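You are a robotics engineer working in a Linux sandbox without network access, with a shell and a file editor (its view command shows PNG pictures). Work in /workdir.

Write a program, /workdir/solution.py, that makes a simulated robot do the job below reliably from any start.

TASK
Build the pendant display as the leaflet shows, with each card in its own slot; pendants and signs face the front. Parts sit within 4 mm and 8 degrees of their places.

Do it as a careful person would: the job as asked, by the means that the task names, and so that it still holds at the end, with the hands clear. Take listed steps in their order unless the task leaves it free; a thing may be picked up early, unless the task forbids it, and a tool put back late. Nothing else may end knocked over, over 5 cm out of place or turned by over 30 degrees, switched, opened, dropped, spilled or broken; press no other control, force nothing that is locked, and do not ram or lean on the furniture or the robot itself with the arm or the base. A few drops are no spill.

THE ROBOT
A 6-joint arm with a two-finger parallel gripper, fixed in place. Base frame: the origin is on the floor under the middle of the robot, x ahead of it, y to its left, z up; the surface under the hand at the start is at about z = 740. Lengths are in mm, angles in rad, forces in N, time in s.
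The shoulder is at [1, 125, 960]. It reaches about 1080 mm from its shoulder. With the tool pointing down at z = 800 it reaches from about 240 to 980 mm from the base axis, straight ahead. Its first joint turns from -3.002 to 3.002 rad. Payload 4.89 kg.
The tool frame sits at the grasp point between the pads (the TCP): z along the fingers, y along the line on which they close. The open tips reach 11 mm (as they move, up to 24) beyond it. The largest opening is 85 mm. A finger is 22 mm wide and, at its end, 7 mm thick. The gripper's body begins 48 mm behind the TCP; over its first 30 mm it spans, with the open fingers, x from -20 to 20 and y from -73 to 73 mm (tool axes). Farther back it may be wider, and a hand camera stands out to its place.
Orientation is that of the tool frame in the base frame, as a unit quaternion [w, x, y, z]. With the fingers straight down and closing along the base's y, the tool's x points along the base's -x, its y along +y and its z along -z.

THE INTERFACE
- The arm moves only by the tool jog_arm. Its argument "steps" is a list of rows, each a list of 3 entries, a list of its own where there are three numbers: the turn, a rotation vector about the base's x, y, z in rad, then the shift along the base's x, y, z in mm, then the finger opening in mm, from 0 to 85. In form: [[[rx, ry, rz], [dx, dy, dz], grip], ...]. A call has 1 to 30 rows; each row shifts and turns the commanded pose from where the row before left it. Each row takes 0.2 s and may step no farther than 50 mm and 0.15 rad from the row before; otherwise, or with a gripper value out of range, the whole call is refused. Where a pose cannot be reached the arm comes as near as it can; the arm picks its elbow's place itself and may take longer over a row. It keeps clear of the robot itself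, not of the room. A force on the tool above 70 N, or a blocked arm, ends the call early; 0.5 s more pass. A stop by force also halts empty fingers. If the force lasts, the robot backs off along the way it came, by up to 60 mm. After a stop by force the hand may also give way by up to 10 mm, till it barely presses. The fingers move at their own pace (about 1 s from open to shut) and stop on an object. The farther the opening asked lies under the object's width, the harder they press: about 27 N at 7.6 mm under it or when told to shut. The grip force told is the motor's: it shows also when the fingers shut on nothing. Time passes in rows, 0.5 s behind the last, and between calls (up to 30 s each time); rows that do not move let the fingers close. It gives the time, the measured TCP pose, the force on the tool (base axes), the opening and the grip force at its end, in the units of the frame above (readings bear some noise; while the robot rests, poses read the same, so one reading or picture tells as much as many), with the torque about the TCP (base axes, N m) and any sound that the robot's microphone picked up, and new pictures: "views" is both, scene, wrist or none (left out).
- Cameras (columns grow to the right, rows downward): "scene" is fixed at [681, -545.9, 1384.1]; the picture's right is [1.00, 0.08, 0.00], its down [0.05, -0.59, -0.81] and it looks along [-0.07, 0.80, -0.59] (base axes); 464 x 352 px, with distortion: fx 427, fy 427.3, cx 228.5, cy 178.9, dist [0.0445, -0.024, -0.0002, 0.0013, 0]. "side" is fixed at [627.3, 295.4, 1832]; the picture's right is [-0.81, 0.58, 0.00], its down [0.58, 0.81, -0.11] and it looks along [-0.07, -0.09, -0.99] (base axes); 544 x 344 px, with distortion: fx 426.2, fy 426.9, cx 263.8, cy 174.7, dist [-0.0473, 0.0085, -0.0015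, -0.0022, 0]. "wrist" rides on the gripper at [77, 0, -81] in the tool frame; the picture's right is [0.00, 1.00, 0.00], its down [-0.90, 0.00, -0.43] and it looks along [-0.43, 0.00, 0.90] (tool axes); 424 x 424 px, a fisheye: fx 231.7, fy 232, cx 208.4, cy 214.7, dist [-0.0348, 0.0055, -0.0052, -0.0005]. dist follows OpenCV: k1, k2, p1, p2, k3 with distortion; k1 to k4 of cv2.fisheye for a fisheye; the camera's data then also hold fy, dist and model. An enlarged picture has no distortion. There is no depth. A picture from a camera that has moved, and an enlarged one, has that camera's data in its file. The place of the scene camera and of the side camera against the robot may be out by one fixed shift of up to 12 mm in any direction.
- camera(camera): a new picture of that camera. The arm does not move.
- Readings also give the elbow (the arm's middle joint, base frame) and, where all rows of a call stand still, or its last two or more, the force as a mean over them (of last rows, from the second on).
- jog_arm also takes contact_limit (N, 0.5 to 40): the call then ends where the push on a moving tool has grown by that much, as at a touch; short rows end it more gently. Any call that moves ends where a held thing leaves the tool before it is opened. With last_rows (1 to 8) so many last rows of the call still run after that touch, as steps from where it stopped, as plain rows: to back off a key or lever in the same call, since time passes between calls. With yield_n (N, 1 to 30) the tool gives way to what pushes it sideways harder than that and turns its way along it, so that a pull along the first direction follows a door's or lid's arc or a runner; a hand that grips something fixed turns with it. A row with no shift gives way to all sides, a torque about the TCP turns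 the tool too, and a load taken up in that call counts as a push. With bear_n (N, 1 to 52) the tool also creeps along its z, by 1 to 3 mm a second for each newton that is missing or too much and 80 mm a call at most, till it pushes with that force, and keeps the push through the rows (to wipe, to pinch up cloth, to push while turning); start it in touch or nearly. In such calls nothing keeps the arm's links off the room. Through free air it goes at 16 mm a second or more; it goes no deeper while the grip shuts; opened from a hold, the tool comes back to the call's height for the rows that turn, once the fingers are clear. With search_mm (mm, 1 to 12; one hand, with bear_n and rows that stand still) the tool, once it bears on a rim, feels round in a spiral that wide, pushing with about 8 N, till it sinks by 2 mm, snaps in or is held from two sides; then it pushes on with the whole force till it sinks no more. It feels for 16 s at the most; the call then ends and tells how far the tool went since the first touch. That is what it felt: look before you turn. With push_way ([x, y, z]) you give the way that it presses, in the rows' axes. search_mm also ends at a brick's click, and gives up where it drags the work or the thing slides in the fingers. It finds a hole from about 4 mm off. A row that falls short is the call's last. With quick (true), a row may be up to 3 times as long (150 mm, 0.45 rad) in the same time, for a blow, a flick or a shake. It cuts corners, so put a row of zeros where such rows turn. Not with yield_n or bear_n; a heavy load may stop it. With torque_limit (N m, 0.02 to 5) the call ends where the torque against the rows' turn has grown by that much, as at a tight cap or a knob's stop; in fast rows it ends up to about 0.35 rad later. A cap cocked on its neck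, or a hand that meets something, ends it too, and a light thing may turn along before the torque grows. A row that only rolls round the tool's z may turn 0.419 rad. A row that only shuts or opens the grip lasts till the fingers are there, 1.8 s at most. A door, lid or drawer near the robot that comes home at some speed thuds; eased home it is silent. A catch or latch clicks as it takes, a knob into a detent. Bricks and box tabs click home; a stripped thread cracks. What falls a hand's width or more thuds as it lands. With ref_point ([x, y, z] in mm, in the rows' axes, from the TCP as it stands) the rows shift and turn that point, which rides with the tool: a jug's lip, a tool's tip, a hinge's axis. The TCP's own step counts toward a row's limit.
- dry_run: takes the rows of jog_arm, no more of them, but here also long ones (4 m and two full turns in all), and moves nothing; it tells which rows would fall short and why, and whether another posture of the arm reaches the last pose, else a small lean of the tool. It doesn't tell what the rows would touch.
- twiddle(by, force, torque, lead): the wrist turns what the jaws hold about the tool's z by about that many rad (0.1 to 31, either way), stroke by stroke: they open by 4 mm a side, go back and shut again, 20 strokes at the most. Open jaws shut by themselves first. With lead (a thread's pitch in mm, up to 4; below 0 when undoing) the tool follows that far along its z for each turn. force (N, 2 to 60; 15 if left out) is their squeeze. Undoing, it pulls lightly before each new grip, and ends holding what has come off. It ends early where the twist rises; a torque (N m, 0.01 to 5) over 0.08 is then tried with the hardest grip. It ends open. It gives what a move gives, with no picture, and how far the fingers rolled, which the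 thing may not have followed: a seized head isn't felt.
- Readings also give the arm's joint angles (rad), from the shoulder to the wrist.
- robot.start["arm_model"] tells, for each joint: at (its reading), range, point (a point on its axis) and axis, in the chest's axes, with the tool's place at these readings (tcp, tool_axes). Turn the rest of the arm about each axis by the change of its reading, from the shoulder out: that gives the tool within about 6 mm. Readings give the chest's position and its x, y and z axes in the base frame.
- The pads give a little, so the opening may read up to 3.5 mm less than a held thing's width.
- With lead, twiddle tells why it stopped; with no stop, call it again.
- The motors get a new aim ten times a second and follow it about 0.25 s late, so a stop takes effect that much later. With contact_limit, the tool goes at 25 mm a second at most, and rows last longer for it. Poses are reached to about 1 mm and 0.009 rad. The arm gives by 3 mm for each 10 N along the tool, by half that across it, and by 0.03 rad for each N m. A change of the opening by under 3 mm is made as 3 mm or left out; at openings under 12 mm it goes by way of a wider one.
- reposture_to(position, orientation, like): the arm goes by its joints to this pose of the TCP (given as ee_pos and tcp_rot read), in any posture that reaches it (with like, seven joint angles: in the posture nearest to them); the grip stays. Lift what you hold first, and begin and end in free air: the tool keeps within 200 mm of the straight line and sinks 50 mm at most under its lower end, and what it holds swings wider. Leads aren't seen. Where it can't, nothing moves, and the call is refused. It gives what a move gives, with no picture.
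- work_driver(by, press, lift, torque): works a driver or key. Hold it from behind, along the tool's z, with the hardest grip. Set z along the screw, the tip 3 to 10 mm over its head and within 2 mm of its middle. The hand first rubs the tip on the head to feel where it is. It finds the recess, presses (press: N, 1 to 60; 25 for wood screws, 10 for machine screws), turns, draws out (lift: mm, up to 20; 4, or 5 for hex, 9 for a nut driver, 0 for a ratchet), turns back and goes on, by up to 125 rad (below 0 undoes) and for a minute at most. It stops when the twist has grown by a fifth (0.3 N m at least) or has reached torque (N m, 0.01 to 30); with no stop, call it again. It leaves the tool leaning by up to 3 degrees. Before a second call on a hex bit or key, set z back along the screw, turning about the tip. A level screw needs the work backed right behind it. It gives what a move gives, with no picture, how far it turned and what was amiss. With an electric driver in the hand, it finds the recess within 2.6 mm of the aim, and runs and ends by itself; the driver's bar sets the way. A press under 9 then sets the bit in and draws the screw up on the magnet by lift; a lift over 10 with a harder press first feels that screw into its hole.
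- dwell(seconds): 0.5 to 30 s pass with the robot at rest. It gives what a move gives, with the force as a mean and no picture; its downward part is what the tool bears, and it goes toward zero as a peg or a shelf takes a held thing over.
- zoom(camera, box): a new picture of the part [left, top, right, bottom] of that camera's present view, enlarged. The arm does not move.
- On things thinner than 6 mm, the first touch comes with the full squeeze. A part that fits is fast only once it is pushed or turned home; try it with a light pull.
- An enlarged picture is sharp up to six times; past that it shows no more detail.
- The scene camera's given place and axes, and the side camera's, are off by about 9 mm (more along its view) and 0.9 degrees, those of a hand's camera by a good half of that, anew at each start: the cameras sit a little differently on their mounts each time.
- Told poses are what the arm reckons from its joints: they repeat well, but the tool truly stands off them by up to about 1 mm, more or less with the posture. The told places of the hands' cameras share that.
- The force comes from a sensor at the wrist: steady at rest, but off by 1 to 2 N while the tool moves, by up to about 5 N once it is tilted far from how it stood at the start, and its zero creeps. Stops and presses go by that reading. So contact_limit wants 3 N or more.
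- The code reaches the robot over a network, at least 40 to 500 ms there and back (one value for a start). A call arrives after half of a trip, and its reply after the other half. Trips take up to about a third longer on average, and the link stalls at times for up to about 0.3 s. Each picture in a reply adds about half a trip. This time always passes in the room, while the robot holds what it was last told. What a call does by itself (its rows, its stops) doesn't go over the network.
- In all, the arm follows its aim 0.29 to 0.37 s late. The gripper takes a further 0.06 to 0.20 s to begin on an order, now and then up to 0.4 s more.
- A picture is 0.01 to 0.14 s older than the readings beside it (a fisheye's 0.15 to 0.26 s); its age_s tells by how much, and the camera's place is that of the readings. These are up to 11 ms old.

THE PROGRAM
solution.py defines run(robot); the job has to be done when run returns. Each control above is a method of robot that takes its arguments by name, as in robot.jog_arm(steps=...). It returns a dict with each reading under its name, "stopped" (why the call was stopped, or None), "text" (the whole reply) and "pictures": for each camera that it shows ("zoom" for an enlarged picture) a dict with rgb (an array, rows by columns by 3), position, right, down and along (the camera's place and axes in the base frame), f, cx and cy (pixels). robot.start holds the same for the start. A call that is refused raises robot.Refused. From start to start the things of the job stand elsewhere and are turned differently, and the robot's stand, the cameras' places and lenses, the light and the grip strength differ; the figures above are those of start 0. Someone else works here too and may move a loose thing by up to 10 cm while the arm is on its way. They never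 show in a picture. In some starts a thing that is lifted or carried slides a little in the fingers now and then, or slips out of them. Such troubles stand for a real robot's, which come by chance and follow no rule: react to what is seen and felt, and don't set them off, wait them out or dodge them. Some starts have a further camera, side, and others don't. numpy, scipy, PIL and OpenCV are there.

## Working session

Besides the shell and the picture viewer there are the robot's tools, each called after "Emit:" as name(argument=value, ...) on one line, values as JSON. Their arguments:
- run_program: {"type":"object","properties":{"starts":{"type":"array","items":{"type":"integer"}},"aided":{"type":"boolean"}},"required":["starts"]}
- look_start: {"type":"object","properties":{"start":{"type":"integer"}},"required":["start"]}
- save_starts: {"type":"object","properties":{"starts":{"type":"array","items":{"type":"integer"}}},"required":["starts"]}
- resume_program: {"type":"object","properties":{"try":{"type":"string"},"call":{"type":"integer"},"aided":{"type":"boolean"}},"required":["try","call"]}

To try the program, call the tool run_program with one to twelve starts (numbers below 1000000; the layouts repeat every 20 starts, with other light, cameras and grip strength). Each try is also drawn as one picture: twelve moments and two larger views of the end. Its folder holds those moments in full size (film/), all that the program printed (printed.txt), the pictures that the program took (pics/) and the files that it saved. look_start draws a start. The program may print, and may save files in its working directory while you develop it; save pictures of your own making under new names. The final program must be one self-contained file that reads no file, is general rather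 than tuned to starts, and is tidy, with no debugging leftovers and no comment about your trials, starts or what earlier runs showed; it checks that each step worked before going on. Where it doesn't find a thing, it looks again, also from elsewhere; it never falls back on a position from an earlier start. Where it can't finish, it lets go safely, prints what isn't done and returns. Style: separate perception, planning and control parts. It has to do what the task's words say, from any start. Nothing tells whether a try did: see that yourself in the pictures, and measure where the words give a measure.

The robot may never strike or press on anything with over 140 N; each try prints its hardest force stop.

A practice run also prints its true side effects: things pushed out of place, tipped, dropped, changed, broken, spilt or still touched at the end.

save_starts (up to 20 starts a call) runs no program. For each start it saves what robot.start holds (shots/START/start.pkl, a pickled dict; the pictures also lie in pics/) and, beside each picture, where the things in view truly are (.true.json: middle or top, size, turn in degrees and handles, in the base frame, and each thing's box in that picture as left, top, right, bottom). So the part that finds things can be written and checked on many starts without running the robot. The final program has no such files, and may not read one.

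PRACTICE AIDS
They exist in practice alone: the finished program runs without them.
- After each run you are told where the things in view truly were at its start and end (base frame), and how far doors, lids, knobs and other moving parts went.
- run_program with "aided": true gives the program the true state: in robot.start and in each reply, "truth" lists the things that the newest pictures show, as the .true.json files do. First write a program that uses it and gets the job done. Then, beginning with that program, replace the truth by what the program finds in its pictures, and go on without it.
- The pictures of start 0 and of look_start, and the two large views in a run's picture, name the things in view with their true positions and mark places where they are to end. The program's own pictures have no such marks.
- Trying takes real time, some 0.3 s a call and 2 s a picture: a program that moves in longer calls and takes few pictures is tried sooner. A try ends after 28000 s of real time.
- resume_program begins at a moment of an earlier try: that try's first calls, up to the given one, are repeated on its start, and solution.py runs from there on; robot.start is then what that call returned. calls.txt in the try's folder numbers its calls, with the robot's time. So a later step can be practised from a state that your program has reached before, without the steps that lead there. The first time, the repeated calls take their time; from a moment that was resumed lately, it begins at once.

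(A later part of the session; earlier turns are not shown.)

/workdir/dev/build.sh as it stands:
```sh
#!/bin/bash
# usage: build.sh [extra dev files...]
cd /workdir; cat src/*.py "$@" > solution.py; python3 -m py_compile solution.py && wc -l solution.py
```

```bash
cd /workdir; cat src/50_control.py src/60_job.py
```

```text
# ======================================================================
# Control: the robot's calls, in terms of poses
# ======================================================================

PLAY = np.array([0.8, 0.8, 0.8, 0.006, 0.006, 0.006])   # how far the arm may rest from its aim


class Trouble(Exception):
    """A step did not go as planned."""


class Slip(Trouble):
    """The held part has left the fingers."""


class Arm:
    """Moves the tool through poses and takes pictures with the hand's camera."""

    def __init__(self, robot):
        self.robot, self.reading = robot, robot.start
        self.chain = Chain(robot.start)
        self.grip = min(robot.start["opening"], 85.0)
        self.mount, self.bias = np.eye(4), np.zeros(6)
        self.held_width = 0.0
        self.wide = self.view(robot.start["pictures"]["wrist"])
        self.aim = self.tool

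    @property
    def read_tool(self):
        w, x, y, z = self.reading["tcp_rot"]
        return pose(self.reading["ee_pos"], Rotation.from_quat([x, y, z, w]).as_rotvec())

    @property
    def tool(self):
        """The tool's pose, in keeping with the camera places that the pictures tell."""
        return stepped(self.read_tool, self.bias)

    @property
    def joints(self):
        return np.array(self.reading["joint angles"])[self.chain.live]

    @property
    def opening(self):
        return float(np.clip(max(self.reading["opening"], self.held_width), 0, 85))

    @property
    def force(self):
        return np.array(self.reading["force"])

    def follow(self, poses, rest=1, **options):
        """Goes through the poses; gives the reason if the robot stopped on the way."""
        rows, last = [], self.aim
        for frame in list(poses) + [poses[-1]] * rest:
            step = step_between(last, frame)
            rows.append([step[3:].tolist(), step[:3].tolist(), float(self.grip)])
            last = frame
        for first in range(0, len(rows), 30):
            self.reading = self.robot.jog_arm(steps=rows[first:first + 30], **options)
            stop = self.reading["stopped"]
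            if stop:
                note("STOP", stop[:58], self.force)  # dev
                break
        error = step_between(last, self.tool) * (np.linalg.norm(self.force) < 3)
        self.aim = self.stopped_aim(self.aim, last) if stop else stepped(last, error - np.clip(error, -PLAY, PLAY))
        if self.held_width and ("left the tool" in (stop or "") or not self.holds(self.held_width)):
            raise Slip("the part slipped out of the fingers")
        return stop

    def holds(self, width):
        """Whether the shut fingers have something that wide between them."""
        return max(width - 5, 0.4 * width) < self.reading["opening"] < width + 3

    def stopped_aim(self, start, end):
        """After a touch the robot's aim stays on the line it was following; after other stops it is the tool."""
        if "on the row's line" not in self.reading["stopped"]:
            return self.tool
        way = step_between(start, end)
        return stepped(start, way * (step_between(start, self.tool)[:3] @ way[:3]) / (way[:3] @ way[:3] + 1e-9))

    def feel_to(self, goal, stride, limit):
        """Goes straight to a pose, and stops where the tool is pushed back."""
        return self.follow(line(self.aim, goal, stride), contact_limit=limit)

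        self.grip = opening
        return self.follow([self.aim], rest=2)

    def view(self, picture):
        view = View(picture, self.mount, self.opening)
        self.bias = step_between(self.read_tool, view.tool)
        return view

    def photo(self):
        """The hand camera's whole picture."""
        return self.view(self.robot.camera(camera="wrist")["pictures"]["wrist"])

    def close_up(self, points):
        """An enlarged picture of the part of the view that holds these points."""
        pixels = self.wide.lens(apply(inverse(self.tool @ CAMERA_IN_TOOL @ self.mount), points))
        pixels = np.clip(pixels, 0, self.wide.size)
        low, high = pixels.min(0), pixels.max(0)
        half = np.clip((high - low).max() / 2 + 8, 36, 125)
        middle = np.clip((low + high) / 2, half, self.wide.size - half)
        frame = [float(v) for v in np.r_[middle - half, middle + half]]
        return self.view(self.robot.zoom(camera="wrist", box=frame)["pictures"]["zoom"])

    def look(self, points):
        """Pictures of these points from where the hand is."""
        view = self.close_up(points)
        pixels = view.project(points)
        return [view] + ([self.photo()] if ((pixels < -20) | (pixels > view.size + 20)).any() else [])


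class Pilot(Arm):
    """Takes the hand, and what it holds, through the room as it is known. A floor is a least height to keep."""

    def __init__(self, robot, world):
        super().__init__(robot)
        self.world = world
        self.held = self.grasp = None

    def moving_boxes(self):
        hand = hand_boxes(max(self.grip, self.opening))
        return np.concatenate([hand, inverse(self.grasp) @ self.held.shape.boxes]) if self.held else hand

    def route_to(self, goal, floor):
        obstacles, floor = self.world.obstacles([self.held], 25), self.world.table + floor
        return plan_route(self.chain, self.joints, self.aim, goal, self.moving_boxes(), obstacles, floor)

    def fly(self, route):
        stop = self.follow(route)
        if stop:
            raise Trouble(f"the arm was stopped on its way ({stop})")

    def travel_over(self, goal):
        """Goes to a pose above the goal, if need be by way of the open air nearer to the shoulder.

        What it holds is carried low; the empty hand stays over everything.
        """
        floors = [self.world.ceiling() - self.world.table] * (not self.held) + [25.0]
        for frame in (self.aim, goal, None):
            route = next(filter(None, (self.route_to(goal, floor) for floor in floors)), None)
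            if route:
                return self.fly(route)
            if frame is not None:
                note("DETOUR")  # dev
                self.visit(detours(self.chain, frame, self.world.ceiling([self.held])), floors[0])
        raise Trouble("there is no free way for the arm")

    def visit(self, goals, floor):
        """Goes to the first of these poses that is free and within reach. Tells whether there was one."""
        obstacles = self.world.obstacles([self.held], min(floor, 150))
        for goal in goals:
            route = clearance(goal @ self.moving_boxes(), obstacles) > 10 and self.route_to(goal, floor)
            if route:
                self.fly(route + line(route[-1], goal))
                return True
        return False

    def look_at(self, target, direction, slant, distance, floor=60.0, low=0):
        """Turns the camera on a point, from about that direction. Tells whether it could."""
        return self.visit([gaze(target, direction + turn, (slant + more) * DEG, distance + back, low * DEG)
                           for back in (0, 70) for turn in (0, -0.4, 0.4, -0.8, 0.8) for more in (0, 12, -12)], floor)


# ======================================================================
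# Control: picking a part up and setting it down
# ======================================================================

ENTRY = 9.0         # how far over the rim of its place a part is lined up
PROBES = [(0, 0), (0, -4.5), (0, 0), (-1.5, 0), (1.5, 0), (0, 1.3), (0, -1.3), (-3, 0), (3, 0), (0, 2.6), (0, -2.6),
          (-1.5, 1.3), (1.5, -1.3), (1.5, 1.3), (-1.5, -1.3), (-4.5, 0), (4.5, 0), (-6, 0), (6, 0)]


class Handler:
    """Carries out moves, by sight and by touch."""

    def __init__(self, pilot, surveyor):
        self.pilot, self.surveyor = pilot, surveyor

    def carry_out(self, move):
        """Takes the part to its place. If it won't go there, it is put back where it was."""
        pilot = self.pilot
        origin = self.pick(move)
        taken = pilot.grasp
        for last_try in (False, True):
            try:
                self.align(move, taken)
                self.lower(move.place)
                return self.release(move.grip.width + move.place.spare, move.grip.standoff)
            except Slip:
                raise
            except Trouble as trouble:
                note("TROUBLE", trouble)  # dev
                pilot.feel_to(shift(z=40) @ pilot.aim, 4.0, 15)
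                if last_try:
                    pilot.travel_over(shift(z=30) @ origin)
                    raise
                self.surveyor.look_round(move.place.pose[:3, 3], ((-60, 15), (60, 15)))

    def pick(self, move):
        """Grips a part and lifts it. Gives the tool's pose in which it could be put back."""
        pilot, part, grip = self.pilot, move.part, move.grip
        part.pose, wider = move.start, hand_boxes(grip.width + 2 * SPARE)
        roomy = grip.width < 5 and clearance(part.pose @ grip.tool @ wider, pilot.world.obstacles([part])) > 5
        pilot.grip = grip.width + SPARE * (1 + roomy)
        hover = part.pose @ grip.tool @ shift(z=-grip.standoff)
        pilot.travel_over(hover)
        if pilot.aim[2, 3] > hover[2, 3] + 5 and pilot.feel_to(hover, 20.0, 8):
            raise Trouble(f"the hand met something on its way to the {part.name}")
        for reach in (6, 0):
            before = part.pose  # dev
            if not self.surveyor.fit_loose(part, reach):
                raise Trouble(f"the {part.name} is not where it was")
            note("pick", part.name, twist(inverse(before) @ part.pose))  # dev
            if pilot.feel_to(shift(z=3 * grip.by_edges) @ plumb(part) @ grip.tool, 4.0, 6):
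                raise Trouble(f"the fingers met something at the {part.name}")
        if grip.by_edges:
            self.touch_down(grip)
        pilot.set_grip(0)
        note("grip", pilot.reading["opening"], pilot.force)  # dev
        if not pilot.holds(grip.width):
            raise Trouble(f"the {part.name} is not between the fingers")
        origin, off = shift(*move.way) @ pilot.aim, twist(inverse(plumb(part) @ grip.tool) @ pilot.tool) * (1, 0, 1, 0, 1, 0)
        pilot.held, pilot.held_width, pilot.grasp = part, grip.width, grip.tool @ pose(off[:3], off[3:])
        for way in [SKIM * UP, move.way] * int(move.way.any()) + [22 * UP]:
            if pilot.feel_to(shift(*way) @ pilot.tool, 2.0, 15):
                raise Trouble(f"the {part.name} does not come free")
        return origin

    def touch_down(self, grip):
        """Feels for what a thin part lies on, and backs off as far as the fingertips advance when they shut."""
        pilot = self.pilot
        advance = fingertip(grip.width) - fingertip(grip.width + SPARE)
        if pilot.feel_to(shift(z=-advance - 7) @ pilot.aim, 0.8, 3):
            note("touch", pilot.tool[2, 3], pilot.aim[2, 3], pilot.force)  # dev
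            pilot.follow([pilot.aim @ shift(z=-0.8 * advance)])

    def align(self, move, taken):
        """Brings the held part over its place, seeing both in the same pictures."""
        pilot, part, place = self.pilot, move.part, move.place

        def entry(height=ENTRY):
            return shift(*place.way * (place.depth + height)) @ place.handover

        pilot.travel_over(entry(ENTRY + 12) @ pilot.grasp)
        for attempt in range(4):
            part.pose = pilot.tool @ inverse(pilot.grasp)
            goal = part.at(place.handover).corners
            feet = goal[:, 2] < goal[:, 2].min() + 6
            views = pilot.look(np.r_[part.corners, goal[feet].mean(0) + CORNERS * (40, 40, 10)])
            if not self.surveyor.fit_board(views, place.board, 0 if attempt else 5) and place.depth and not attempt:
                raise Trouble(f"the {place.board.name} is not where it was")
            self.surveyor.fit_held(views, taken, move.grip.regular)
            miss = np.abs((part.corners - part.at(entry()).corners)[feet, :2]).max()
            note("miss", round(miss, 2), twist(inverse(entry()) @ part.pose))  # dev
            if attempt and miss < (0.9 if place.depth else 3):
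                break
            if attempt:
                pilot.aim = stepped(pilot.aim, 0.6 * step_between(pilot.aim, pilot.tool))
            if pilot.feel_to(entry() @ pilot.grasp, 4.0, 6):
                raise Trouble(f"the {part.name} met something over its place")

    def lower(self, place):
        """Lowers the part till it stops. Where it lands on a slot's rim, it is lifted and tried a little aside."""
        pilot, part, way = self.pilot, self.pilot.held, place.way
        goal, start, slide = part.at(place.handover), pilot.aim, 0.0
        across = goal.pose[:3, 1]
        for x, y in PROBES if place.depth else PROBES[:1]:
            above = shift(*np.cross(across, way) * x + across * y) @ start
            pilot.follow(line(pilot.aim, shift(*way * ((start - pilot.aim)[:3, 3] @ way)) @ pilot.aim, 8) + [above])
            for limit in (6, 18):
                touched = pilot.feel_to(shift(*-way * (ENTRY + place.depth + 5)) @ above, 1.4, limit)
                part.pose = pilot.tool @ inverse(pilot.grasp)
                height = (part.middle - goal.middle) @ way
                note("down", (x, y), bool(touched), twist(inverse(goal.pose) @ part.pose), round(height, 1), pilot.force)  # dev
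                if part.shape in PLATES or not 1.8 < height < place.depth - 2:
                    break
            if place.carriers and not touched and height < -4.2:
                raise Trouble(f"nothing bears the {part.name} at its place")
            if height < slide + (place.leeway if place.depth else 8):
                part.pose = part.likely = place.pose
                return
            slide = max(slide, height - place.depth)
        raise Trouble(f"the {part.name} does not go into its place")

    def release(self, opening, standoff):
        """Opens the fingers and draws them off the part."""
        pilot = self.pilot
        pilot.held, pilot.held_width = None, 0.0
        pilot.set_grip(min(opening, 85.0))
        pilot.follow(line(pilot.aim, pilot.aim @ shift(z=-standoff), 8))

    def back_off(self):
        """After a trouble: sets a held part down on what is under it, lets go and draws the hand back."""
        pilot, part = self.pilot, self.pilot.held
        if part:
            pilot.held_width, width = 0.0, pilot.held_width
            if pilot.holds(width):
                height = part.at(pilot.tool @ inverse(pilot.grasp)).corners[:, 2].min() - pilot.world.table
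                pilot.feel_to(shift(z=-height - 3) @ pilot.aim, 3.0, 5)
            part.pose = part.likely = pilot.tool @ inverse(pilot.grasp)
        self.release(max(pilot.opening + SPARE, pilot.grip), HOVER + 15)

    def drag(self, drag):
        """Presses the shut fingertips on a part and draws it along."""
        pilot, part = self.pilot, drag.part
        pilot.grip = 0.0
        near, *_, far = drawn_back(drag.tool)
        pilot.travel_over(far)
        if any(pilot.feel_to(goal, 8.0, 6) for goal in (far, near)) or not pilot.feel_to(shift(z=-8) @ drag.tool, 0.8, 3):
            raise Trouble(f"the {part.name} is not under the fingertips")
        pilot.follow([shift(z=-1.2) @ pilot.tool])
        note("drag", pilot.force, twist(inverse(drag.tool) @ pilot.tool))  # dev
        start = pilot.tool
        pilot.feel_to(shift(*drag.way) @ pilot.aim, 3.0, 15)
        note("dragged", pilot.force, twist(inverse(drag.tool) @ pilot.tool))  # dev
        part.pose = shift(*(pilot.tool - start)[:3, 3]) @ part.pose
        pilot.follow(drawn_back(pilot.aim))


# ======================================================================
# The job
# ======================================================================

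class Builder:
    """Fills the seats in the leaflet's order. One that can't be filled for now is tried again after the next."""

    STEPS, DRAGS = 36, 3    # for one seat, at most
    ALL_STEPS = 160         # for the whole display, at most
    SETBACK = 3             # the steps that a failure counts as, on top of its own

    def __init__(self, robot):
        self.world = World()
        self.pilot = Pilot(robot, self.world)
        self.surveyor = Surveyor(self.pilot, self.world, robot.start["pictures"]["scene"])
        self.handler = Handler(self.pilot, self.surveyor)
        self.steps, self.grudges = collections.Counter(), collections.defaultdict(collections.Counter)

    def build(self):
        """Builds the display, looks it over, and puts right what has been disturbed on the way."""
        seats = self.world.seats
        self.surveyor.survey()
        for _ in range(3):
            while any(self.fill(seat) for seat in seats if seat.ready and self.may_work_on(seat)):
                pass
            plates = [seat for seat in seats if seat.part and seat.part.shape in PLATES]
            for _, row in itertools.groupby(plates, lambda seat: seat.carriers):
                self.surveyor.inspect(list(row))
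            if all(seat.part for seat in seats):
                return

    def may_work_on(self, seat):
        return self.steps[seat] < self.STEPS and sum(self.steps.values()) < self.ALL_STEPS

    def fill(self, seat):
        """Works on a seat for as long as there is a step to take. Tells whether the display has changed."""
        world, built = self.world, self.world.built
        try:
            if all(part.name != seat.kind for part in world.loose):
                self.steps[seat] += self.SETBACK
                self.surveyor.find_again(next(p for p in world.parts if p.name == seat.kind and p.pose is None))
            while not seat.part and self.may_work_on(seat):
                self.steps[seat] += 1
                for rail in [part for part in world.loose if part.shape is RAIL and self.steps[seat] % 5 == 0]:
                    self.surveyor.seek(rail)
                self.attempt(self.next_step(seat), seat)
        except Trouble as trouble:
            print(f"The {seat.name} has to wait: {trouble}.")
            note("FAILED", seat.name, trouble)  # dev
            self.steps[seat] += self.SETBACK
        return world.built != built

    def next_step(self, seat):
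        """A move or drag that helps to fill the seat. What lies where the display is built goes first."""
        world, chain, grudges = self.world, self.pilot.chain, self.grudges[seat]
        intruders = [part for part in world.loose if world.in_the_way(part)]
        fitting = [part for part in intruders or world.loose if part.name == seat.kind]
        if not seat.ready:
            fitting, intruders = [], [part for part in fitting if world.board_under(part) is world.base]
        if not fitting + intruders:
            raise Trouble("it can't be found" if seat.ready else "what carries it is not in place")
        part = (fitting + intruders)[0]
        step = (plan_move(chain, world, fitting, seat, grudges) or plan_move(chain, world, intruders, None, grudges)
                or grudges["drags"] < self.DRAGS and plan_drag(chain, world, part, grudges)
                or plan_clearing(chain, world, part, grudges))
        if not step:
            raise Trouble(f"there is no room to grip the {part.name}")
        return step

    def attempt(self, step, seat):
        """Carries out a move or a drag, and sees where the part has got to."""
        part, hints, grudges = step.part, [step.part.pose], self.grudges[seat]
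        if isinstance(step, Move): note("MOVE", seat.name, part.name, round(step.cost, 1), type(step.place).__name__, twist(step.place.frame), twist(step.grip.tool), step.grip.width, round(np.linalg.norm(twist(step.place.short)[3:]), 2))  # dev
        else: note("DRAG", part.name, step.cost, twist(step.tool), step.way)  # dev
        self.world.unseat(part)
        try:
            if isinstance(step, Drag):
                self.handler.drag(step)
            else:
                hints.append(step.place.pose)
                grudges[step.place.frame.tobytes()] += 2 * (step.place is not seat)
                self.handler.carry_out(step)
                seat.part = part if step.place is seat else None
        except Trouble as trouble:
            print(f"{seat.name}: {trouble}.")
            note("TROUBLE", trouble)  # dev
            self.handler.back_off()
            if isinstance(trouble, Slip):
                return self.surveyor.find_again(part, hints)
            self.steps[seat] += self.SETBACK
            if isinstance(step, Move):
                grudges[step.grip] += 3
            self.surveyor.look_round(part.middle, ((-60, 15), (60, 15)))
        if seat.part:
            self.surveyor.inspect([seat])
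        else:
            self.surveyor.seek(part, hints)
        for carrier in step.place.carriers if isinstance(step, Move) and not seat.part else ():
            if carrier.part:
                self.surveyor.inspect([carrier])

    def finish(self):
        """Leaves the hand empty and above everything."""
        pilot = self.pilot
        if pilot.held:
            self.handler.back_off()
        rise = max(self.world.table + 260 - pilot.aim[2, 3], 0)
        pilot.follow(line(pilot.aim, shift(z=rise) @ pilot.aim, 20))


def run(robot):
    builder = Builder(robot)
    for stage in (builder.build, builder.finish):
        try:
            stage()
        except (Trouble, robot.Refused) as trouble:
            print(f"Stopped: {trouble}.")
    missing = [seat.name for seat in builder.world.seats if not seat.part]
    print("Not in place: " + ", ".join(missing) + "." if missing else "The display is built.")
```

```bash
cd /workdir; cat src/55_survey.py; cat tmp/t64.py; cat dev/hooks.py dev/inject.py dev/cards.py dev/sm2.py
```

```text
# ======================================================================
# Perception: where to look, at the start and whenever something is amiss
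# ======================================================================

class Surveyor:
    """Keeps the world up to date, moving the camera as needed."""

    def __init__(self, pilot, world, scene_picture):
        self.pilot, self.world = pilot, world
        origin, sight = np.array(scene_picture["position"]), np.array(scene_picture["along"])
        self.centre = origin + sight * (TABLE_HEIGHT - origin[2]) / sight[2]

    def pictures(self, target, looks, floor, points=None, low=0):
        """One picture, enlarged if points are given, for each (direction, slant, distance) within reach."""
        return [self.pilot.photo() if points is None else self.pilot.close_up(points)
                for look in looks if self.pilot.look_at(target, *look, floor, low)]

    # ---- finding everything

    def survey(self):
        """Finds all things. Where one is missing, it looks again from other places."""
        for turn in (0.0, 0.45, -0.45):
            self.world.forget()
            try:
                return self.survey_from(turn)
            except Trouble as trouble:
                print(f"Looking again: {trouble}.")
        raise Trouble("not all parts could be found")

    def survey_from(self, turn):
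        pilot, world = self.pilot, self.world
        outward = bearing(self.centre)
        sideways = np.array([-np.sin(outward), np.cos(outward), 0])
        wide = [view for offset in (300, 0, -300)
                for view in self.pictures(self.centre + offset * sideways, [(outward + turn, 25, 470)], 280)]
        if not wide:
            raise Trouble("the table is out of reach")
        self.find_boards(wide, world.boards)
        base = world.base
        looks = [(bearing(base.middle) + turn + side * DEG, slant, 370) for side, slant in ((-95, 12), (95, 20), (0, 42))]
        close = self.pictures(base.middle, looks, 190, base.corners)
        wide.append(pilot.photo())
        if len(close) < 2:
            raise Trouble("the base is out of reach")
        pilot.mount = calibrate(close, base)
        note("mount", twist(pilot.mount), [round(support([v], base, ()), 2) for v in close])  # dev
        if support(close, base, ()) < 0.5:
            raise Trouble("the base is not to be seen")
        world.table = base.pose[2, 3]
        for view in wide:
            view.mount = pilot.mount
        top = self.find_boards(wide, [world.tray, world.rack])
        world.leaflet.pose = top.find(LEAFLET_CLUES, world.table, FULL_TURN)[0][1] @ LEAFLET_LEAN
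        wide += self.pictures(world.tray.middle, [(bearing(world.tray.middle) + turn, 10, 360)], 190)
        self.read_tray(wide)
        rails = find_rails(wide + close, TopView(wide, self.centre, 600), world.bodies(), world.table, 3)
        if len(rails) < 3:
            raise Trouble("a rail is missing")
        world.parts += rails
        self.read_rack(wide)
        self.calibrate_closely(close)
        for rail in rails:
            note("rail pattern", pattern(wide, rail, world.bodies()))  # dev
            if (rail.pose[2, 2] < 0.99 or pattern(wide, rail, world.bodies()) < 0.05) and not self.examine(rail):
                raise Trouble("a rail is missing")

    def find_boards(self, views, boards):
        top = TopView(views, self.centre, 600)
        for board in boards:
            board.pose = top.find(BOARD_CLUES[board.name], self.world.table, HALF_TURN)[0][1]
        return top

    def read_board(self, views, board, contents, reach, play):
        """Finds which way round a board stands, by the parts (name, shape, pose on it) that it should hold.

        The board may be off by reach, and each part on it by play.
        """
        def parts_at(frame):
            return [Body(name, shape, frame @ place) for name, shape, place in contents]

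        scene, fits = self.world.bodies([board]), []
        for frame in (board.pose, board.pose @ spin(z=np.pi)):
            group = joined([board.at(frame)] + parts_at(frame), frame)
            search(views, group, scene, resting(group, reach, 0, 0, 0.06), 3.5)
            guess = board.at(group.pose)
            locate(views, guess, scene + parts_at(guess.pose), 5)
            parts = parts_at(guess.pose)
            fits.append((np.mean([locate(views, part, [guess] + parts, play) for part in parts]), guess.pose, parts))
        fit, board.pose, parts = max(fits, key=lambda fit: fit[0])
        note(board.name, [round(fit[0], 2) for fit in fits])  # dev
        if fit < 0.45:
            raise Trouble(f"the {board.name} does not hold its parts")
        self.world.parts += parts
        return parts

    def read_tray(self, views):
        sides = [("side", SIDE, shift(*slot, BOARD - SOCKET)) for slot in TRAY_SLOTS]
        header = "header", HEADER, level((0, LONG_SLOT_Y, BOARD - SOCKET), np.pi)
        self.read_board(views, self.world.tray, sides + [header], 30, 4)

    def read_rack(self, views):
        rack = self.world.rack
        contents = [("card", CARD, shift(*slot, BOARD - SOCKET)) for slot in RACK_SLOTS]
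        contents.append(("nameplate", NAMEPLATE, shift(0, -110.5, 17)))
        *cards, _ = parts = self.read_board(views, rack, contents, 7, 0)
        fronts = []
        for side in (0, 0.25, -0.25):
            fronts += self.pictures(apply(rack.pose, (0, 16, 35)), [(heading(rack.pose) + np.pi / 2 + side, 38, 330)],
                                    60, apply(rack.pose, spots((-105, 105), (-120, 110), 50)))
            self.fit_board(fronts, rack, 5)
            for part in parts:
                locate(fronts, part, self.world.bodies())
            if fronts and name_cards(fronts, cards, views[1].table_colour) == 0:
                return
        if not fronts:
            raise Trouble("the cards can't be seen from their front")

    def calibrate_closely(self, views):
        """Looks at one spot of the base from as near as the work is done, from all sides."""
        pilot, world, base = self.pilot, self.world, self.world.base
        others = boxes_of(world.bodies([base]))
        x = max((-1, 1), key=lambda x: clearance(base.pose @ box((60 * x, 145 * x), 85, (20, 150))[None], others, 200))
        spot = apply(base.pose, (95 * x, -45, BOARD))
        for turn in np.arange(4) * np.pi / 2:
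            if pilot.visit([tool_pose(spot + z * UP, heading(base.pose) + turn) for z in (75, 100, 130)], 25):
                views.append(pilot.close_up(spot + CORNERS * (60, 60, 0)))
        pilot.mount = adjust_mount(views, pilot.mount, base, world.bodies())
        note("mount", twist(pilot.mount), [round(support([v], base, world.bodies()), 2) for v in views])  # dev
        for body in world.bodies([base]):
            body.pose = shift(z=base.pose[2, 3] - world.table) @ body.pose
        world.table = base.pose[2, 3]

    # ---- measuring from where the hand is

    def fit_board(self, views, board, reach, least=0.5):
        """Fits a board within reach of its place and takes what is on it along. Gives its support, if over least."""
        world = self.world
        riders = world.riders(board, [self.pilot.held])
        members = [board] + [part for part in riders if reach > 20 or part in world.built and part.shape not in PLATES]
        group, scene = joined(members, board.pose), world.bodies(members + riders * (reach > 20))
        for spread, turn, cell in ((reach, 0.6, 5.0),) * (reach > 20) + ((min(reach, 6), 0.04, 1.0),) * (reach > 0):
            search(views, group, scene, resting(group, spread, 0, 0, turn), cell)
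        refine(views, {group: resting(group, 2.0, 0.4, 1e-5, 0.02)}, scene)
        fit, move = support(views, group, scene), group.pose @ inverse(board.pose)
        note(board.name, round(fit, 2), twist(inverse(board.pose) @ group.pose))  # dev
        if fit <= least:
            return 0.0
        for body in [board] + riders:
            body.pose = move @ body.pose
        return fit

    def fit_loose(self, part, reach):
        """Fits a part that is about to be gripped, and tells whether it is there.

        The hand sees a standing plate edge-on, so its place along its length is taken from the board that holds it.
        """
        world = self.world
        board, slot = world.holder(part), world.slot_of(part)
        if not board:
            return locate(self.pilot.look(part.corners), part, world.bodies(), reach * (part.shape is not CARD)) > 0.45
        views = self.pilot.look(np.r_[part.corners, part.middle + CORNERS * (45, 45, 30)])
        found = self.fit_board(views, board, reach)
        if slot:
            part.pose = slot.pose
            return found > 0
        search(views, part, world.bodies(), np.array([0, reach / 2, 0, 0, 0, 0]), 1.0)
        refine(views, {part: np.minimum(freedom_of(part), (0.2, 2, 0.3, 1, 1, 1))}, world.bodies())
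        return support(views, part, world.bodies()) > 0.45

    def fit_held(self, views, grasp, regular):
        """Finds how the held part sits in the fingers: as they took it by that grasp, unless it has clearly slid."""
        def fit(drop, spans, freedom):
            group = joined([part], pads)
            group.pose = pads @ shift(z=drop)
            search(views, group, scene, np.array(spans), 1.2)
            refine(views, {group: freedom}, scene)
            note("held", round(support(views, group, scene), 2), twist(inverse(pads) @ group.pose))  # dev
            return support(views, group, scene), group.pose

        pilot, part = self.pilot, self.pilot.held
        part.pose = pilot.tool @ inverse(grasp)
        pads, scene = pilot.tool @ shift(z=fingertip(pilot.opening) - 4), self.world.bodies([part])
        tight, loose = (1, 0.4, 1, 0.004, 0.008, 0.004), (1.5, 0.4, 1.5, 0.004, 0.03, 0.004)
        found, frame = fit(0, np.zeros(6), SLACK[part.shape]) if regular else fit(0, (3, 0, 3, 0, 0, 0), tight)
        if found < 0.8 and not (regular and part.shape in (CARD, NAMEPLATE)):
            better, slid = fit(6, (4, 0, 13, 0, 0.1 if regular else 0.2, 0), loose)
            frame = slid if better > found + (0.02 if part.shape is RAIL else 0.2) else frame
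        part.pose = frame @ inverse(pads) @ part.pose
        pilot.grasp = inverse(part.pose) @ pilot.tool

    # ---- checking, and looking again

    def inspect(self, seats):
        """Looks at filled seats from the display's front, and empties those whose part is not right."""
        world = self.world
        points = np.concatenate([seat.part.at(seat.pose).corners for seat in seats])
        middle = (points.min(0) + points.max(0)) / 2
        aside = -0.8 * np.sign(seats[0].frame[0, 3]) if seats[0].kind == "side" else 0.3
        look = heading(world.base.pose) + np.pi / 2 + aside, 42, 200 + 0.4 * np.linalg.norm(np.ptp(points, axis=0))
        views = self.pictures(middle, [look], 60, np.r_[points, middle + CORNERS * (55, 55, 10)], low=14)
        self.fit_board(views, world.base, 3)
        for seat, part in [(seat, seat.part) for seat in seats]:
            part.pose = part.likely = seat.pose
            fit = fit_seated(views, part, world.bodies())
            note("SEATED", seat.name, round(fit, 2), twist(inverse(seat.pose) @ part.pose))  # dev
            if fit < 0.45 or part.shape is not SIDE and pattern(views, part, world.bodies()) < 0 or not seat.takes(part):
                seat.part, part.pose = None, seat.pose if fit < 0.45 else part.pose
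                self.seek(part, [seat.pose])
                for orphan in world.orphans():
                    self.seek(orphan)

    def seek(self, part, hints=()):
        """Makes sure of where a part is: where it is thought to be, or else wherever it can be found."""
        if not self.examine(part):
            self.find_again(part, hints)

    def examine(self, part):
        """Looks closely at a part from both sides and finds which way round it is. Tells whether it is there."""
        across = part.pose[:3, 1 if abs(part.pose[2, 1]) < 0.7 else 2]
        looks = [(bearing(across) + turn + 0.35, 38, 230 + 0.5 * part.shape.half.max()) for turn in (0, np.pi)]
        views = self.pictures(part.middle, looks, 100, np.r_[part.corners, part.middle + CORNERS * 45], low=14)
        if len(views) < 2:
            views += self.pictures(part.middle, [(bearing(part.middle), 10, 300)], 100, part.corners, low=14)
        if self.world.holder(part):
            self.fit_board(views, self.world.holder(part), 3)
        scene = self.world.bodies([part])
        fit, guess = fit_fallen(views, part, scene)
        note("examine", part.name, [round(fit, 2)], twist(inverse(part.pose) @ guess.pose))  # dev
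        found = fit > (0.62 if part.shape is RAIL else 0.55) and orient(views, guess, scene, part.likely)
        if found:
            self.world.put(part, guess.pose)
        return found

    def refit(self, views):
        """Brings the boards and the loose rails up to date, in case they have been moved."""
        world = self.world
        for board in world.boards:
            if sum(view.shows(view.project(board.middle)) for view in views) > 1:
                fit = self.fit_board(views, board, 6)
                if fit < 0.65:
                    self.fit_board(views, board, 110, max(fit, 0.5))
        for rail in world.loose:
            near = [view for view in views if np.linalg.norm(view.camera[:3, 3] - rail.middle) < 430]
            if rail.shape is RAIL and rail is not self.pilot.held and len(near) > 1:
                guess = rail.at(rail.pose)
                if locate(near, guess, world.bodies([rail]), 14) > max(0.62, support(near, rail, world.bodies()) + 0.1):
                    rail.pose = guess.pose

    def look_round(self, target, turns, span=0.0):
        """Whole pictures of a place from several sides, and, if a span is given, enlarged ones of that much round it."""
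        target, whole, enlarged = np.r_[target[:2], self.world.table + 15], [], []
        for turn, slant in turns:
            if self.pilot.look_at(target, bearing(target) + turn * DEG, slant, 330, 190, 14):
                whole.append(self.pilot.photo())
                if span:
                    enlarged.append(self.pilot.close_up(target + 20 * UP + CORNERS * (span, span, 20)))
                    enlarged[-1].borrow_table_colour(whole[-1])
        self.refit(whole)
        return whole, enlarged

    def find_again(self, part, hints=()):
        """Finds a part that is not where it should be, looking from ever more sides. hints are likely poses."""
        last, views, wrong = part.at(part.likely if part.pose is None else part.pose), [], []
        for spread, turns in ((60, ((-100, 30), (0, 0), (0, 35), (100, 30))), (90, ((-50, 40), (50, 40), (180, 20))),
                              (140, ((-140, 35), (140, 35), (20, 10)))):
            part.pose = None
            whole, enlarged = self.look_round(last.middle, turns, 1.3 * spread * (part.shape.half.max() < 100))
            views = views[-2:] + whole
            for pictures, reach in ((enlarged, 0.7 * spread), (views, spread), (views, 0)):
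                if len(pictures) < 2:
                    continue
                part.pose = None
                if reach:
                    guesses = Hunt(pictures, last, self.world.bodies(), self.world.table, reach).run(hints)
                guess = next((g for g in guesses if all(g.distance_to(frame) > 10 for frame in wrong)), guesses[0])
                part.pose, part.likely = guess.pose, last.pose
                if self.examine(part):
                    return
                wrong += map(guess.turned, FLIPS)
        part.pose = None
exec(open('/workdir/dev/lv.py').read().split("if __name__")[0])
def note(*a): pass
def world_of(e):
    w=World(); B=bodies(e)
    for b in B:
        if b.name in('base','tray','rack','leaflet'): getattr(w,b.name).pose=b.pose
        else: w.parts.append(b)
    w.table=w.base.pose[2,3]; return w
def tag(m):
    lean=lambda f:round(np.arccos(-(f@m.grip.tool)[2,2])/DEG)
    return '%s%s(w%d %d>%d)'%('S' if isinstance(m.place,Seat) else m.place.board.name[0],'d'*bool(m.place.depth),m.grip.width,lean(m.start),lean(m.place.handover))
def first_world(d):
    L=load(d); e=[x for x in L if x['held']][0]; i=L.index(e) if 0 else [k for k,x in enumerate(L) if x is e][0]
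    return world_of(L[i-1])
if __name__=='__main__':
  rng=np.random.default_rng(0); which=eval(sys.argv[1]); n=int(sys.argv[2])
  for d in sys.argv[3:]:
    k=int(d.split('start')[-1])%20
    chain=Chain(pickle.load(open('shots/%d/start.pkl'%k,'rb'))); w=first_world(d); print('==',d)
    for i,seat in enumerate(w.seats):
        part=[p for p in w.loose if p.name==seat.kind][0]; home=part.middle
        for _ in range(n*(i in which)):
            for _ in range(500):
                s=rng.uniform(0,0.7); c=home*(1-s)+seat.pose[:3,3]*s+rng.normal(0,40,3)
                part.pose=level((*c[:2],w.table),rng.uniform(-3,3))@stood(part.shape,spin(x=rng.choice([-1,1])*np.pi/2))
                b=w.board_under(part)
                if b: part.pose=shift(z=BOARD)@part.pose
                if clearance(shift(z=0.5)@part.boxes,w.obstacles([part]))>0: break
            out='%s on %s %s: '%(seat.name,b.name if b else 'table',part.middle[:2].round()); t=time.time(); g=collections.Counter()
            for _ in range(6):
                m=plan_move(chain,w,[part],seat,g)
                if not m:
                    dr=g['drags']<3 and plan_drag(chain,w,part,g)
                    if not dr: out+=' NONE'; break
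                    part.pose=shift(*dr.way)@part.pose; out+=' drag'; continue
                out+=' '+tag(m)
                if m.place is seat: break
                part.pose=m.place.pose
            print(out,'%.0fs'%(time.time()-t),flush=True)
        part.pose=seat.pose; seat.part=part


# ---------------------------------------------------------------- dev hooks
import pickle, traceback
np.set_printoptions(precision=3, suppress=True, linewidth=200)
NOTES, LOG, CALLS = [], [], [0]
ORDER = lambda seats: seats


def note(*a):
    NOTES.append("[%d|%d] " % (CALLS[0], len(LOG) - 1) + " ".join(str(x) for x in a).replace("np.float64", "").replace("np.float32", ""))


_run, _Builder = run, Builder


class Spy:
    def __init__(self, robot):
        self.robot, self.start, self.Refused, self.builder, self.last = robot, robot.start, robot.Refused, None, {}

    def __getattr__(self, name):
        def call(**k):
            r = getattr(self.robot, name)(**k)
            CALLS[0] += 1
            for p in r["pictures"].values():
                b = self.builder
                bodies = [(x.name, [n for n, s in globals().items() if s is x.shape][0], x.pose.copy()) for x in b.world.bodies()]
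                LOG.append(dict(p, rgb=cv2.imencode(".png", p["rgb"])[1], call=CALLS[0], mount=b.pilot.mount, opening=b.pilot.opening,
                                bodies=bodies, held=b.pilot.held.name if b.pilot.held else None, grasp=b.pilot.grasp, truth=r.get("truth")))
            return r
        return call


def run(robot):
    spy = Spy(robot)
    global Builder

    class Builder(_Builder):
        def __init__(self, robot):
            super().__init__(robot)
            spy.builder = self
    try:
        _run(spy)
    except BaseException as e:
        note("CRASH", traceback.format_exc()[-900:])
        print("CRASH", repr(e))
    open("notes.txt", "w").write("\n".join(NOTES) + "\n")
    pickle.dump(LOG, open("log.pkl", "wb"))


import builtins
def print(*a):
    if not str(a[0]).endswith(": x."):
        builtins.print(*[str(x)[:90] for x in a])


# ---------------------------------------------------------------- dev: injected slips
CHANCE = {"side": 0.5, "rail": 0.4, "header": 1.0, "nameplate": 1.0, "card": 0.15}
LATE = 0.2
_fly = Pilot.fly
_rng = []
_seen = set()


def fly(self, route):
    if not _rng:
        _rng.append(np.random.default_rng(int(self.wide.rgb.sum())))
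    rng, part = _rng[0], self.held
    if part and id(part) not in _seen:
        _seen.add(id(part))
        if rng.random() < CHANCE.get(part.name.split()[-1], 0):
            n = max(int(rng.uniform(0.6, 1.0) * len(route)), 1) if rng.random() < LATE else min(int(rng.integers(4, 16)), len(route))
            rows, last, wide = [], self.aim, min(self.held_width + 25.0, 85)
            for i, f in enumerate(route[:n]):
                st = step_between(last, f); last = f
                rows.append([st[3:].tolist(), st[:3].tolist(), 0.0 if i < n - 2 else wide])
            rows += [[[0, 0, 0], [0, 0, 0], wide]] * 2
            for i in range(0, len(rows), 30):
                self.reading = self.robot.jog_arm(steps=rows[i:i + 30])
            self.aim = self.tool
            self.reading = self.robot.jog_arm(steps=[[[0, 0, 0], [0, 0, 0], wide]] * 2)
            note("DROP", part.name, list(twist(self.tool @ inverse(self.grasp)).round(3)), n, len(route))
            raise Slip("x")
    _fly(self, route)


Pilot.fly = fly

CHANCE.update(side=0, rail=0, card=1.0, header=1, nameplate=1)
import sys,re
for d in sys.argv[1:]:
    print('==',d); line=''
    for l in open(d+'/notes.txt'):
        m=re.match(r'\[(\d+)\|(\d+)\] (\S+) ?(.*)',l)
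        if not m:
            if l.strip(): line+=l[:200]
            continue
        k,r=m[3],m[4]; f=[float(x) for x in re.findall(r'-?\d+\.\d*',r)]
        if k=='DROP': line+='\n%s|%s DROP %s %s'%(m[1],m[2],r.split(' [')[0],[round(x) for x in f[:3]])
        elif k=='hunt': line+=' H%.2f%s'%(f[0],str([round(x) for x in f[1:4]]).replace(' ',''))
        elif k=='examine': line+=' E%.2f'%max(f[:-6])
        elif k=='MOVE' and (line.count('\n') or 'Place' in r) and ('Place' in r or f[0]>3): line+=' M(%s%s %.0f w%.0f)'%('P' if 'Place' in r else 'S','t'*(f[-1]>.3),f[0],float(r.split()[-2]))
        elif k=='SEATED': line+=' ok' if f[0]>=0.45 else ' BAD%.2f'%f[0]
        elif k=='TROUBLE' and r!='x': line+='\n  %s|%s T:%s'%(m[1],m[2],r[:50])
        elif k in('FAILED','CRASH','DRAG','drag','dragged'): line+='\n  %s|%s %s %s'%(m[1],m[2],k,re.sub(' +',' ',r)[:110])
        elif k=='down' and not r.startswith('(0, 0)'): line+=' p'
    print(line)
```

```bash
cd /workdir; cat src/25_leaflet.py; cat dev/lv.py; cat dev/ed.py
```

```text
# ======================================================================
# The leaflet: which part goes where, in the order of its steps
# ======================================================================

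CARD_ROWS = (("top", "black", ("ring", "diamond", "round", "bar")),
             ("middle", "teal", ("bar", "ring", "diamond", "round")),
             ("bottom", "white", ("round", "bar", "ring", "diamond")))


class Place:
    """Where a part can be set down: its pose on a board, and how deep it engages there.

    Where the hand can't take the part all the way, short leads from there to the pose in which it is let go.
    """

    steepest = 66 * DEG     # how far the tool may lean
    spare = 12.0            # how much wider than the part the fingers open
    carriers = ()           # the seats whose parts carry this one

    def __init__(self, board, frame, depth=0.0, short=np.eye(4), cost=0.0):
        self.board, self.frame, self.depth, self.short, self.cost = board, frame, depth, short, cost
        self.leeway = min(0.54 * depth, depth - 3.3)    # a part that stops no higher than this is in

    @property
    def pose(self):
        return self.board.pose @ self.frame

    @property
    def handover(self):
        return self.pose @ self.short

    @property
    def way(self):
        """The line along which the part comes down."""
        return UP


class Seat(Place):
    """A part's place in the display, where other seats' parts may carry it.

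    Where the hand has no room to set it upright, the part goes in leaning forward and only part of the way.
    """

    def __init__(self, name, kind, base, frame, depth, carriers=(), lean=0.0):
        engaged = min(depth, 5.5) if lean else depth
        super().__init__(base, frame, engaged, shift(z=depth - engaged + 2) @ spin(x=lean) @ shift(z=-2))
        self.name, self.kind, self.carriers, self.part = name, kind, carriers, None
        self.steepest = (50 if kind.endswith("card") else 25) * DEG

    @property
    def pose(self):
        """Where the part belongs, going by how its carriers truly stand."""
        frames = [seat.part.pose @ inverse(seat.frame) for seat in self.carriers] or [self.board.pose]
        left, right = apply(frames[0] @ self.frame, (-GROOVE_X, 0, 0)), apply(frames[-1] @ self.frame, (GROOVE_X, 0, 0))
        middle = np.r_[(left + right)[:2] / 2, (self.board.pose @ self.frame)[2, 3]]
        return level(middle, bearing(right - left))

    @property
    def way(self):
        return self.handover[:3, 2]

    @property
    def ready(self):
        """Whether the seat is empty and its carriers are in place."""
        return not self.part and all(seat.part for seat in self.carriers)

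    def takes(self, part):
        """Notes whether a part, as it has been seen, sits in this seat, and tells so. A rail may lie either way round."""
        goal = part.at(self.pose)
        if part.shape is RAIL and part.pose[:3, 0] @ goal.pose[:3, 0] < 0:
            part.pose = part.turned(spin(z=np.pi))
        near = np.linalg.norm(part.middle - goal.middle) < (3.8 if part.shape in PLATES else 2.8)
        straight = np.linalg.norm(step_between(part.pose, goal.pose)[3:]) < (10 if part.shape in PLATES else 1.5) * DEG
        self.part = part if part.name == self.kind and near and straight else None
        if self.part:
            play = 0.7 * (part.shape is RAIL)
            part.pose = goal.pose @ shift(np.clip((inverse(goal.pose) @ part.pose)[0, 3], -play, play))
        return self.part is part


def leaflet_seats(base):
    foot = BOARD - GROOVE
    sides = [Seat(name + " side", "side", base, level((x, GROOVE_Y, foot), np.pi / 2), GROOVE)
             for name, x in (("left", -GROOVE_X), ("right", GROOVE_X))]
    for side in sides:      # a side whose low end catches on the rim tips in the fingers, so it is aimed away from that
        side.short = shift(x=0.5)
    rails = {name: Seat(name + " rail", "rail", base, shift(0, GROOVE_Y + y, foot + z), PEG, sides)
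             for name, (y, z) in zip(("bottom", "middle", "top"), STEPS)}
    cards = [Seat(f"{colour} {pendant} card", f"{colour} {pendant} card", base,
                  rails[row].frame @ shift(x, 0, BOARD - SOCKET), SOCKET, [rails[row]])
             for row, colour, pendants in CARD_ROWS for x, pendant in zip(SLOT_X, pendants)]
    header = Seat("header", "header", base, shift(0, GROOVE_Y + FORK_X, foot + FORK_FLOOR - NOTCH),
                  FORK_TOP - FORK_FLOOR + NOTCH, sides)
    header.leeway = NOTCH - 4.5
    nameplate = Seat("nameplate", "nameplate", base, shift(0, NAME_SLOT_Y, BOARD - NAME_SLOT), NAME_SLOT, lean=9 * DEG)
    nameplate.spare = 7.0
    return sides + list(rails.values()) + cards + [header, nameplate]


class World:
    """What stands where, as last seen. A thing that has not been found has no pose."""

    def __init__(self):
        self.table = TABLE_HEIGHT
        self.base, self.tray, self.rack = self.boards = Body("base", BASE), Body("tray", TRAY), Body("rack", RACK)
        self.leaflet = Body("leaflet", LEAFLET)
        self.parts = []
        self.seats = leaflet_seats(self.base)

    def forget(self):
        self.parts = []
        for body in self.bodies():
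            body.pose = None

    @property
    def built(self):
        return [seat.part for seat in self.seats if seat.part]

    @property
    def loose(self):
        return [part for part in self.parts if part.pose is not None and part not in self.built]

    def bodies(self, without=()):
        return [b for b in [*self.boards, self.leaflet, *self.parts] if b.pose is not None and b not in without]

    def board_under(self, part):
        """The board that a part's middle is over, if any."""
        for board in self.boards:
            if (np.abs(apply(inverse(board.pose), part.middle)[:2]) < board.shape.half[:2]).all():
                return board
        return None

    def holder(self, part):
        """The board on which a part stands, if it is a plate on edge."""
        return self.board_under(part) if part.shape in PLATES and abs(part.pose[2, 1]) < 0.3 else None

    def riders(self, board, without=()):
        return [part for part in self.bodies(without) if part in self.parts and self.board_under(part) is board]

    def slot_of(self, part):
        """The place of a card that stands in the rack, or of the header in the tray, whichever way round; else None."""
        board, slots = {CARD: (self.rack, RACK_SLOTS), HEADER: (self.tray, [(0, LONG_SLOT_Y)])}.get(part.shape, (None, []))
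        places = [Place(board, shift(*slot, BOARD - SOCKET) @ stood(part.shape, flip)) for slot in slots for flip in FLIPS]
        return next((place for place in places if part.distance_to(place.pose) < 11), None)

    def put(self, part, frame):
        """Notes where a loose part has been seen, which may be in a slot of the rack or in its seat."""
        seen = part.at(frame)
        slot, sunk = self.slot_of(seen), self.table + BOARD * bool(self.board_under(seen)) - seen.corners[:, 2].min()
        part.pose = part.likely = slot.pose if slot else shift(z=sunk * (0 < sunk < 3)) @ frame
        any(seat.takes(part) for seat in self.seats if seat.ready and seat.kind == part.name)

    def unseat(self, part):
        for seat in self.seats:
            seat.part = None if seat.part is part else seat.part

    def orphans(self):
        """Empties the seats whose carriers are gone, and gives the parts that were in them."""
        parts = []
        for seat in self.seats:
            if seat.part and not all(carrier.part for carrier in seat.carriers):
                parts.append(seat.part)
                seat.part = None
        return parts

    def load(self, part):
        """The parts that this one carries, at first or second hand, in the order in which they were put on."""
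        parts = [part]
        for seat in self.seats:
            if seat.part and any(carrier.part in parts for carrier in seat.carriers):
                parts.append(seat.part)
        return parts[1:]

    def in_the_way(self, part):
        """Whether a loose part lies where the display is built."""
        return clearance(part.boxes, self.base.pose @ box(145, 85, (BOARD + 8, 200))[None]) < 0

    def ceiling(self, without=()):
        return max(body.corners[:, 2].max() for body in self.bodies([self.leaflet, *without]))

    def obstacles(self, without=(), floor=0.0):
        """The boxes of all things, and one for everything up to floor above the table."""
        slab = box(3000, 3000, (self.table - 100, self.table + floor))
        return np.concatenate([slab[None]] + [body.boxes for body in self.bodies(without)])
# usage: lv.py rundir "indices" cols scale [o]  (o: overlay the bodies as logged with the NEXT picture, p: as logged with this one)
exec(open('/workdir/dev/load.py').read())
def load(d):
    L=pickle.load(open(d+'/log.pkl','rb'))
    for e in L: e['rgb']=cv2.imdecode(e['rgb'],1)
    return L
def bodies(e): return [Body(n,globals()[s],p) for n,s,p in e['bodies']]
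def vw(e): return View(e,e['mount'],e['opening'])
if __name__=='__main__' and len(sys.argv)>4:
    L=load(sys.argv[1]); idx=[i for i in eval(sys.argv[2]) if i<len(L)]; k=float(sys.argv[4]); ims=[]
    for i in idx:
        if len(sys.argv)>5:
            j=i
            if sys.argv[5]=='o':
                while j<len(L)-1 and L[j]['call']-L[i]['call']==j-i: j+=1
            ims.append(overlay(vw(L[i]),bodies(L[j]),k=k))
        else: ims.append(cv2.resize(bright(L[i]['rgb']),None,fx=k,fy=k,interpolation=cv2.INTER_CUBIC if k>1 else cv2.INTER_AREA))
    show([np.ascontiguousarray(i[::-1,::-1]) for i in ims],'/workdir/tmp/a.png',int(sys.argv[3]),1,idx,br=False)
def edit(p,*pairs):
    s=open(p).read()
    for a,b in pairs:
        if isinstance(a,tuple):
            i=s.index(a[0]); j=s.index(a[1],i) if a[1] else len(s); s=s[:i]+b+s[j:]
        else:
            assert a in s,(p,a); s=s.replace(a,b)
    open(p,'w').write(s)
```

```bash
cd /workdir; dev/build.sh dev/hooks.py; ls runs; ls runs/019* | head -20; time python3 tmp/t64.py "[]" 0 runs/019*/start*31* 2>&1 | tail -5
```

```text
2492 solution.py
002_start0
003_start12
004_start12
005_start0
005_start1
006_start10
006_start13
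006_start15
006_start2
006_start3
006_start8
007_start1
008_start4
009_start4
010_start3
010_start4
010_start5
010_start6
010_start7
010_start9
011_start11
011_start12
011_start4
011_start7
012_start17
012_start18
012_start19
013_start10
013_start13
014_start0
014_start15
014_start17
014_start2
015_start15
015_start2
016_start15
016_start2
016_start5
017_start20
017_start28
017_start34
017_start36
017_start38
017_start39
018_start21
018_start22
018_start23
018_start24
018_start25
018_start26
018_start27
018_start29
019_start30
019_start31
019_start32
019_start33
019_start35
019_start37
019_start41
019_start42
runs/019_start30:
calls.txt
film
film.png
log.pkl
notes.txt
pics
printed.txt
solution.py

runs/019_start31:
calls.txt
film
film.png
log.pkl
notes.txt
pics
printed.txt
solution.py

Traceback (most recent call last):
  File "/workdir/tmp/t64.py", line 18, in <module>
    k=int(d.split('start')[-1])%20
      ~~~^^^^^^^^^^^^^^^^^^^^^^
ValueError: invalid literal for int() with base 10: '*31*'
real	0m0.781s
user	0m0.686s
sys	0m0.122s
```

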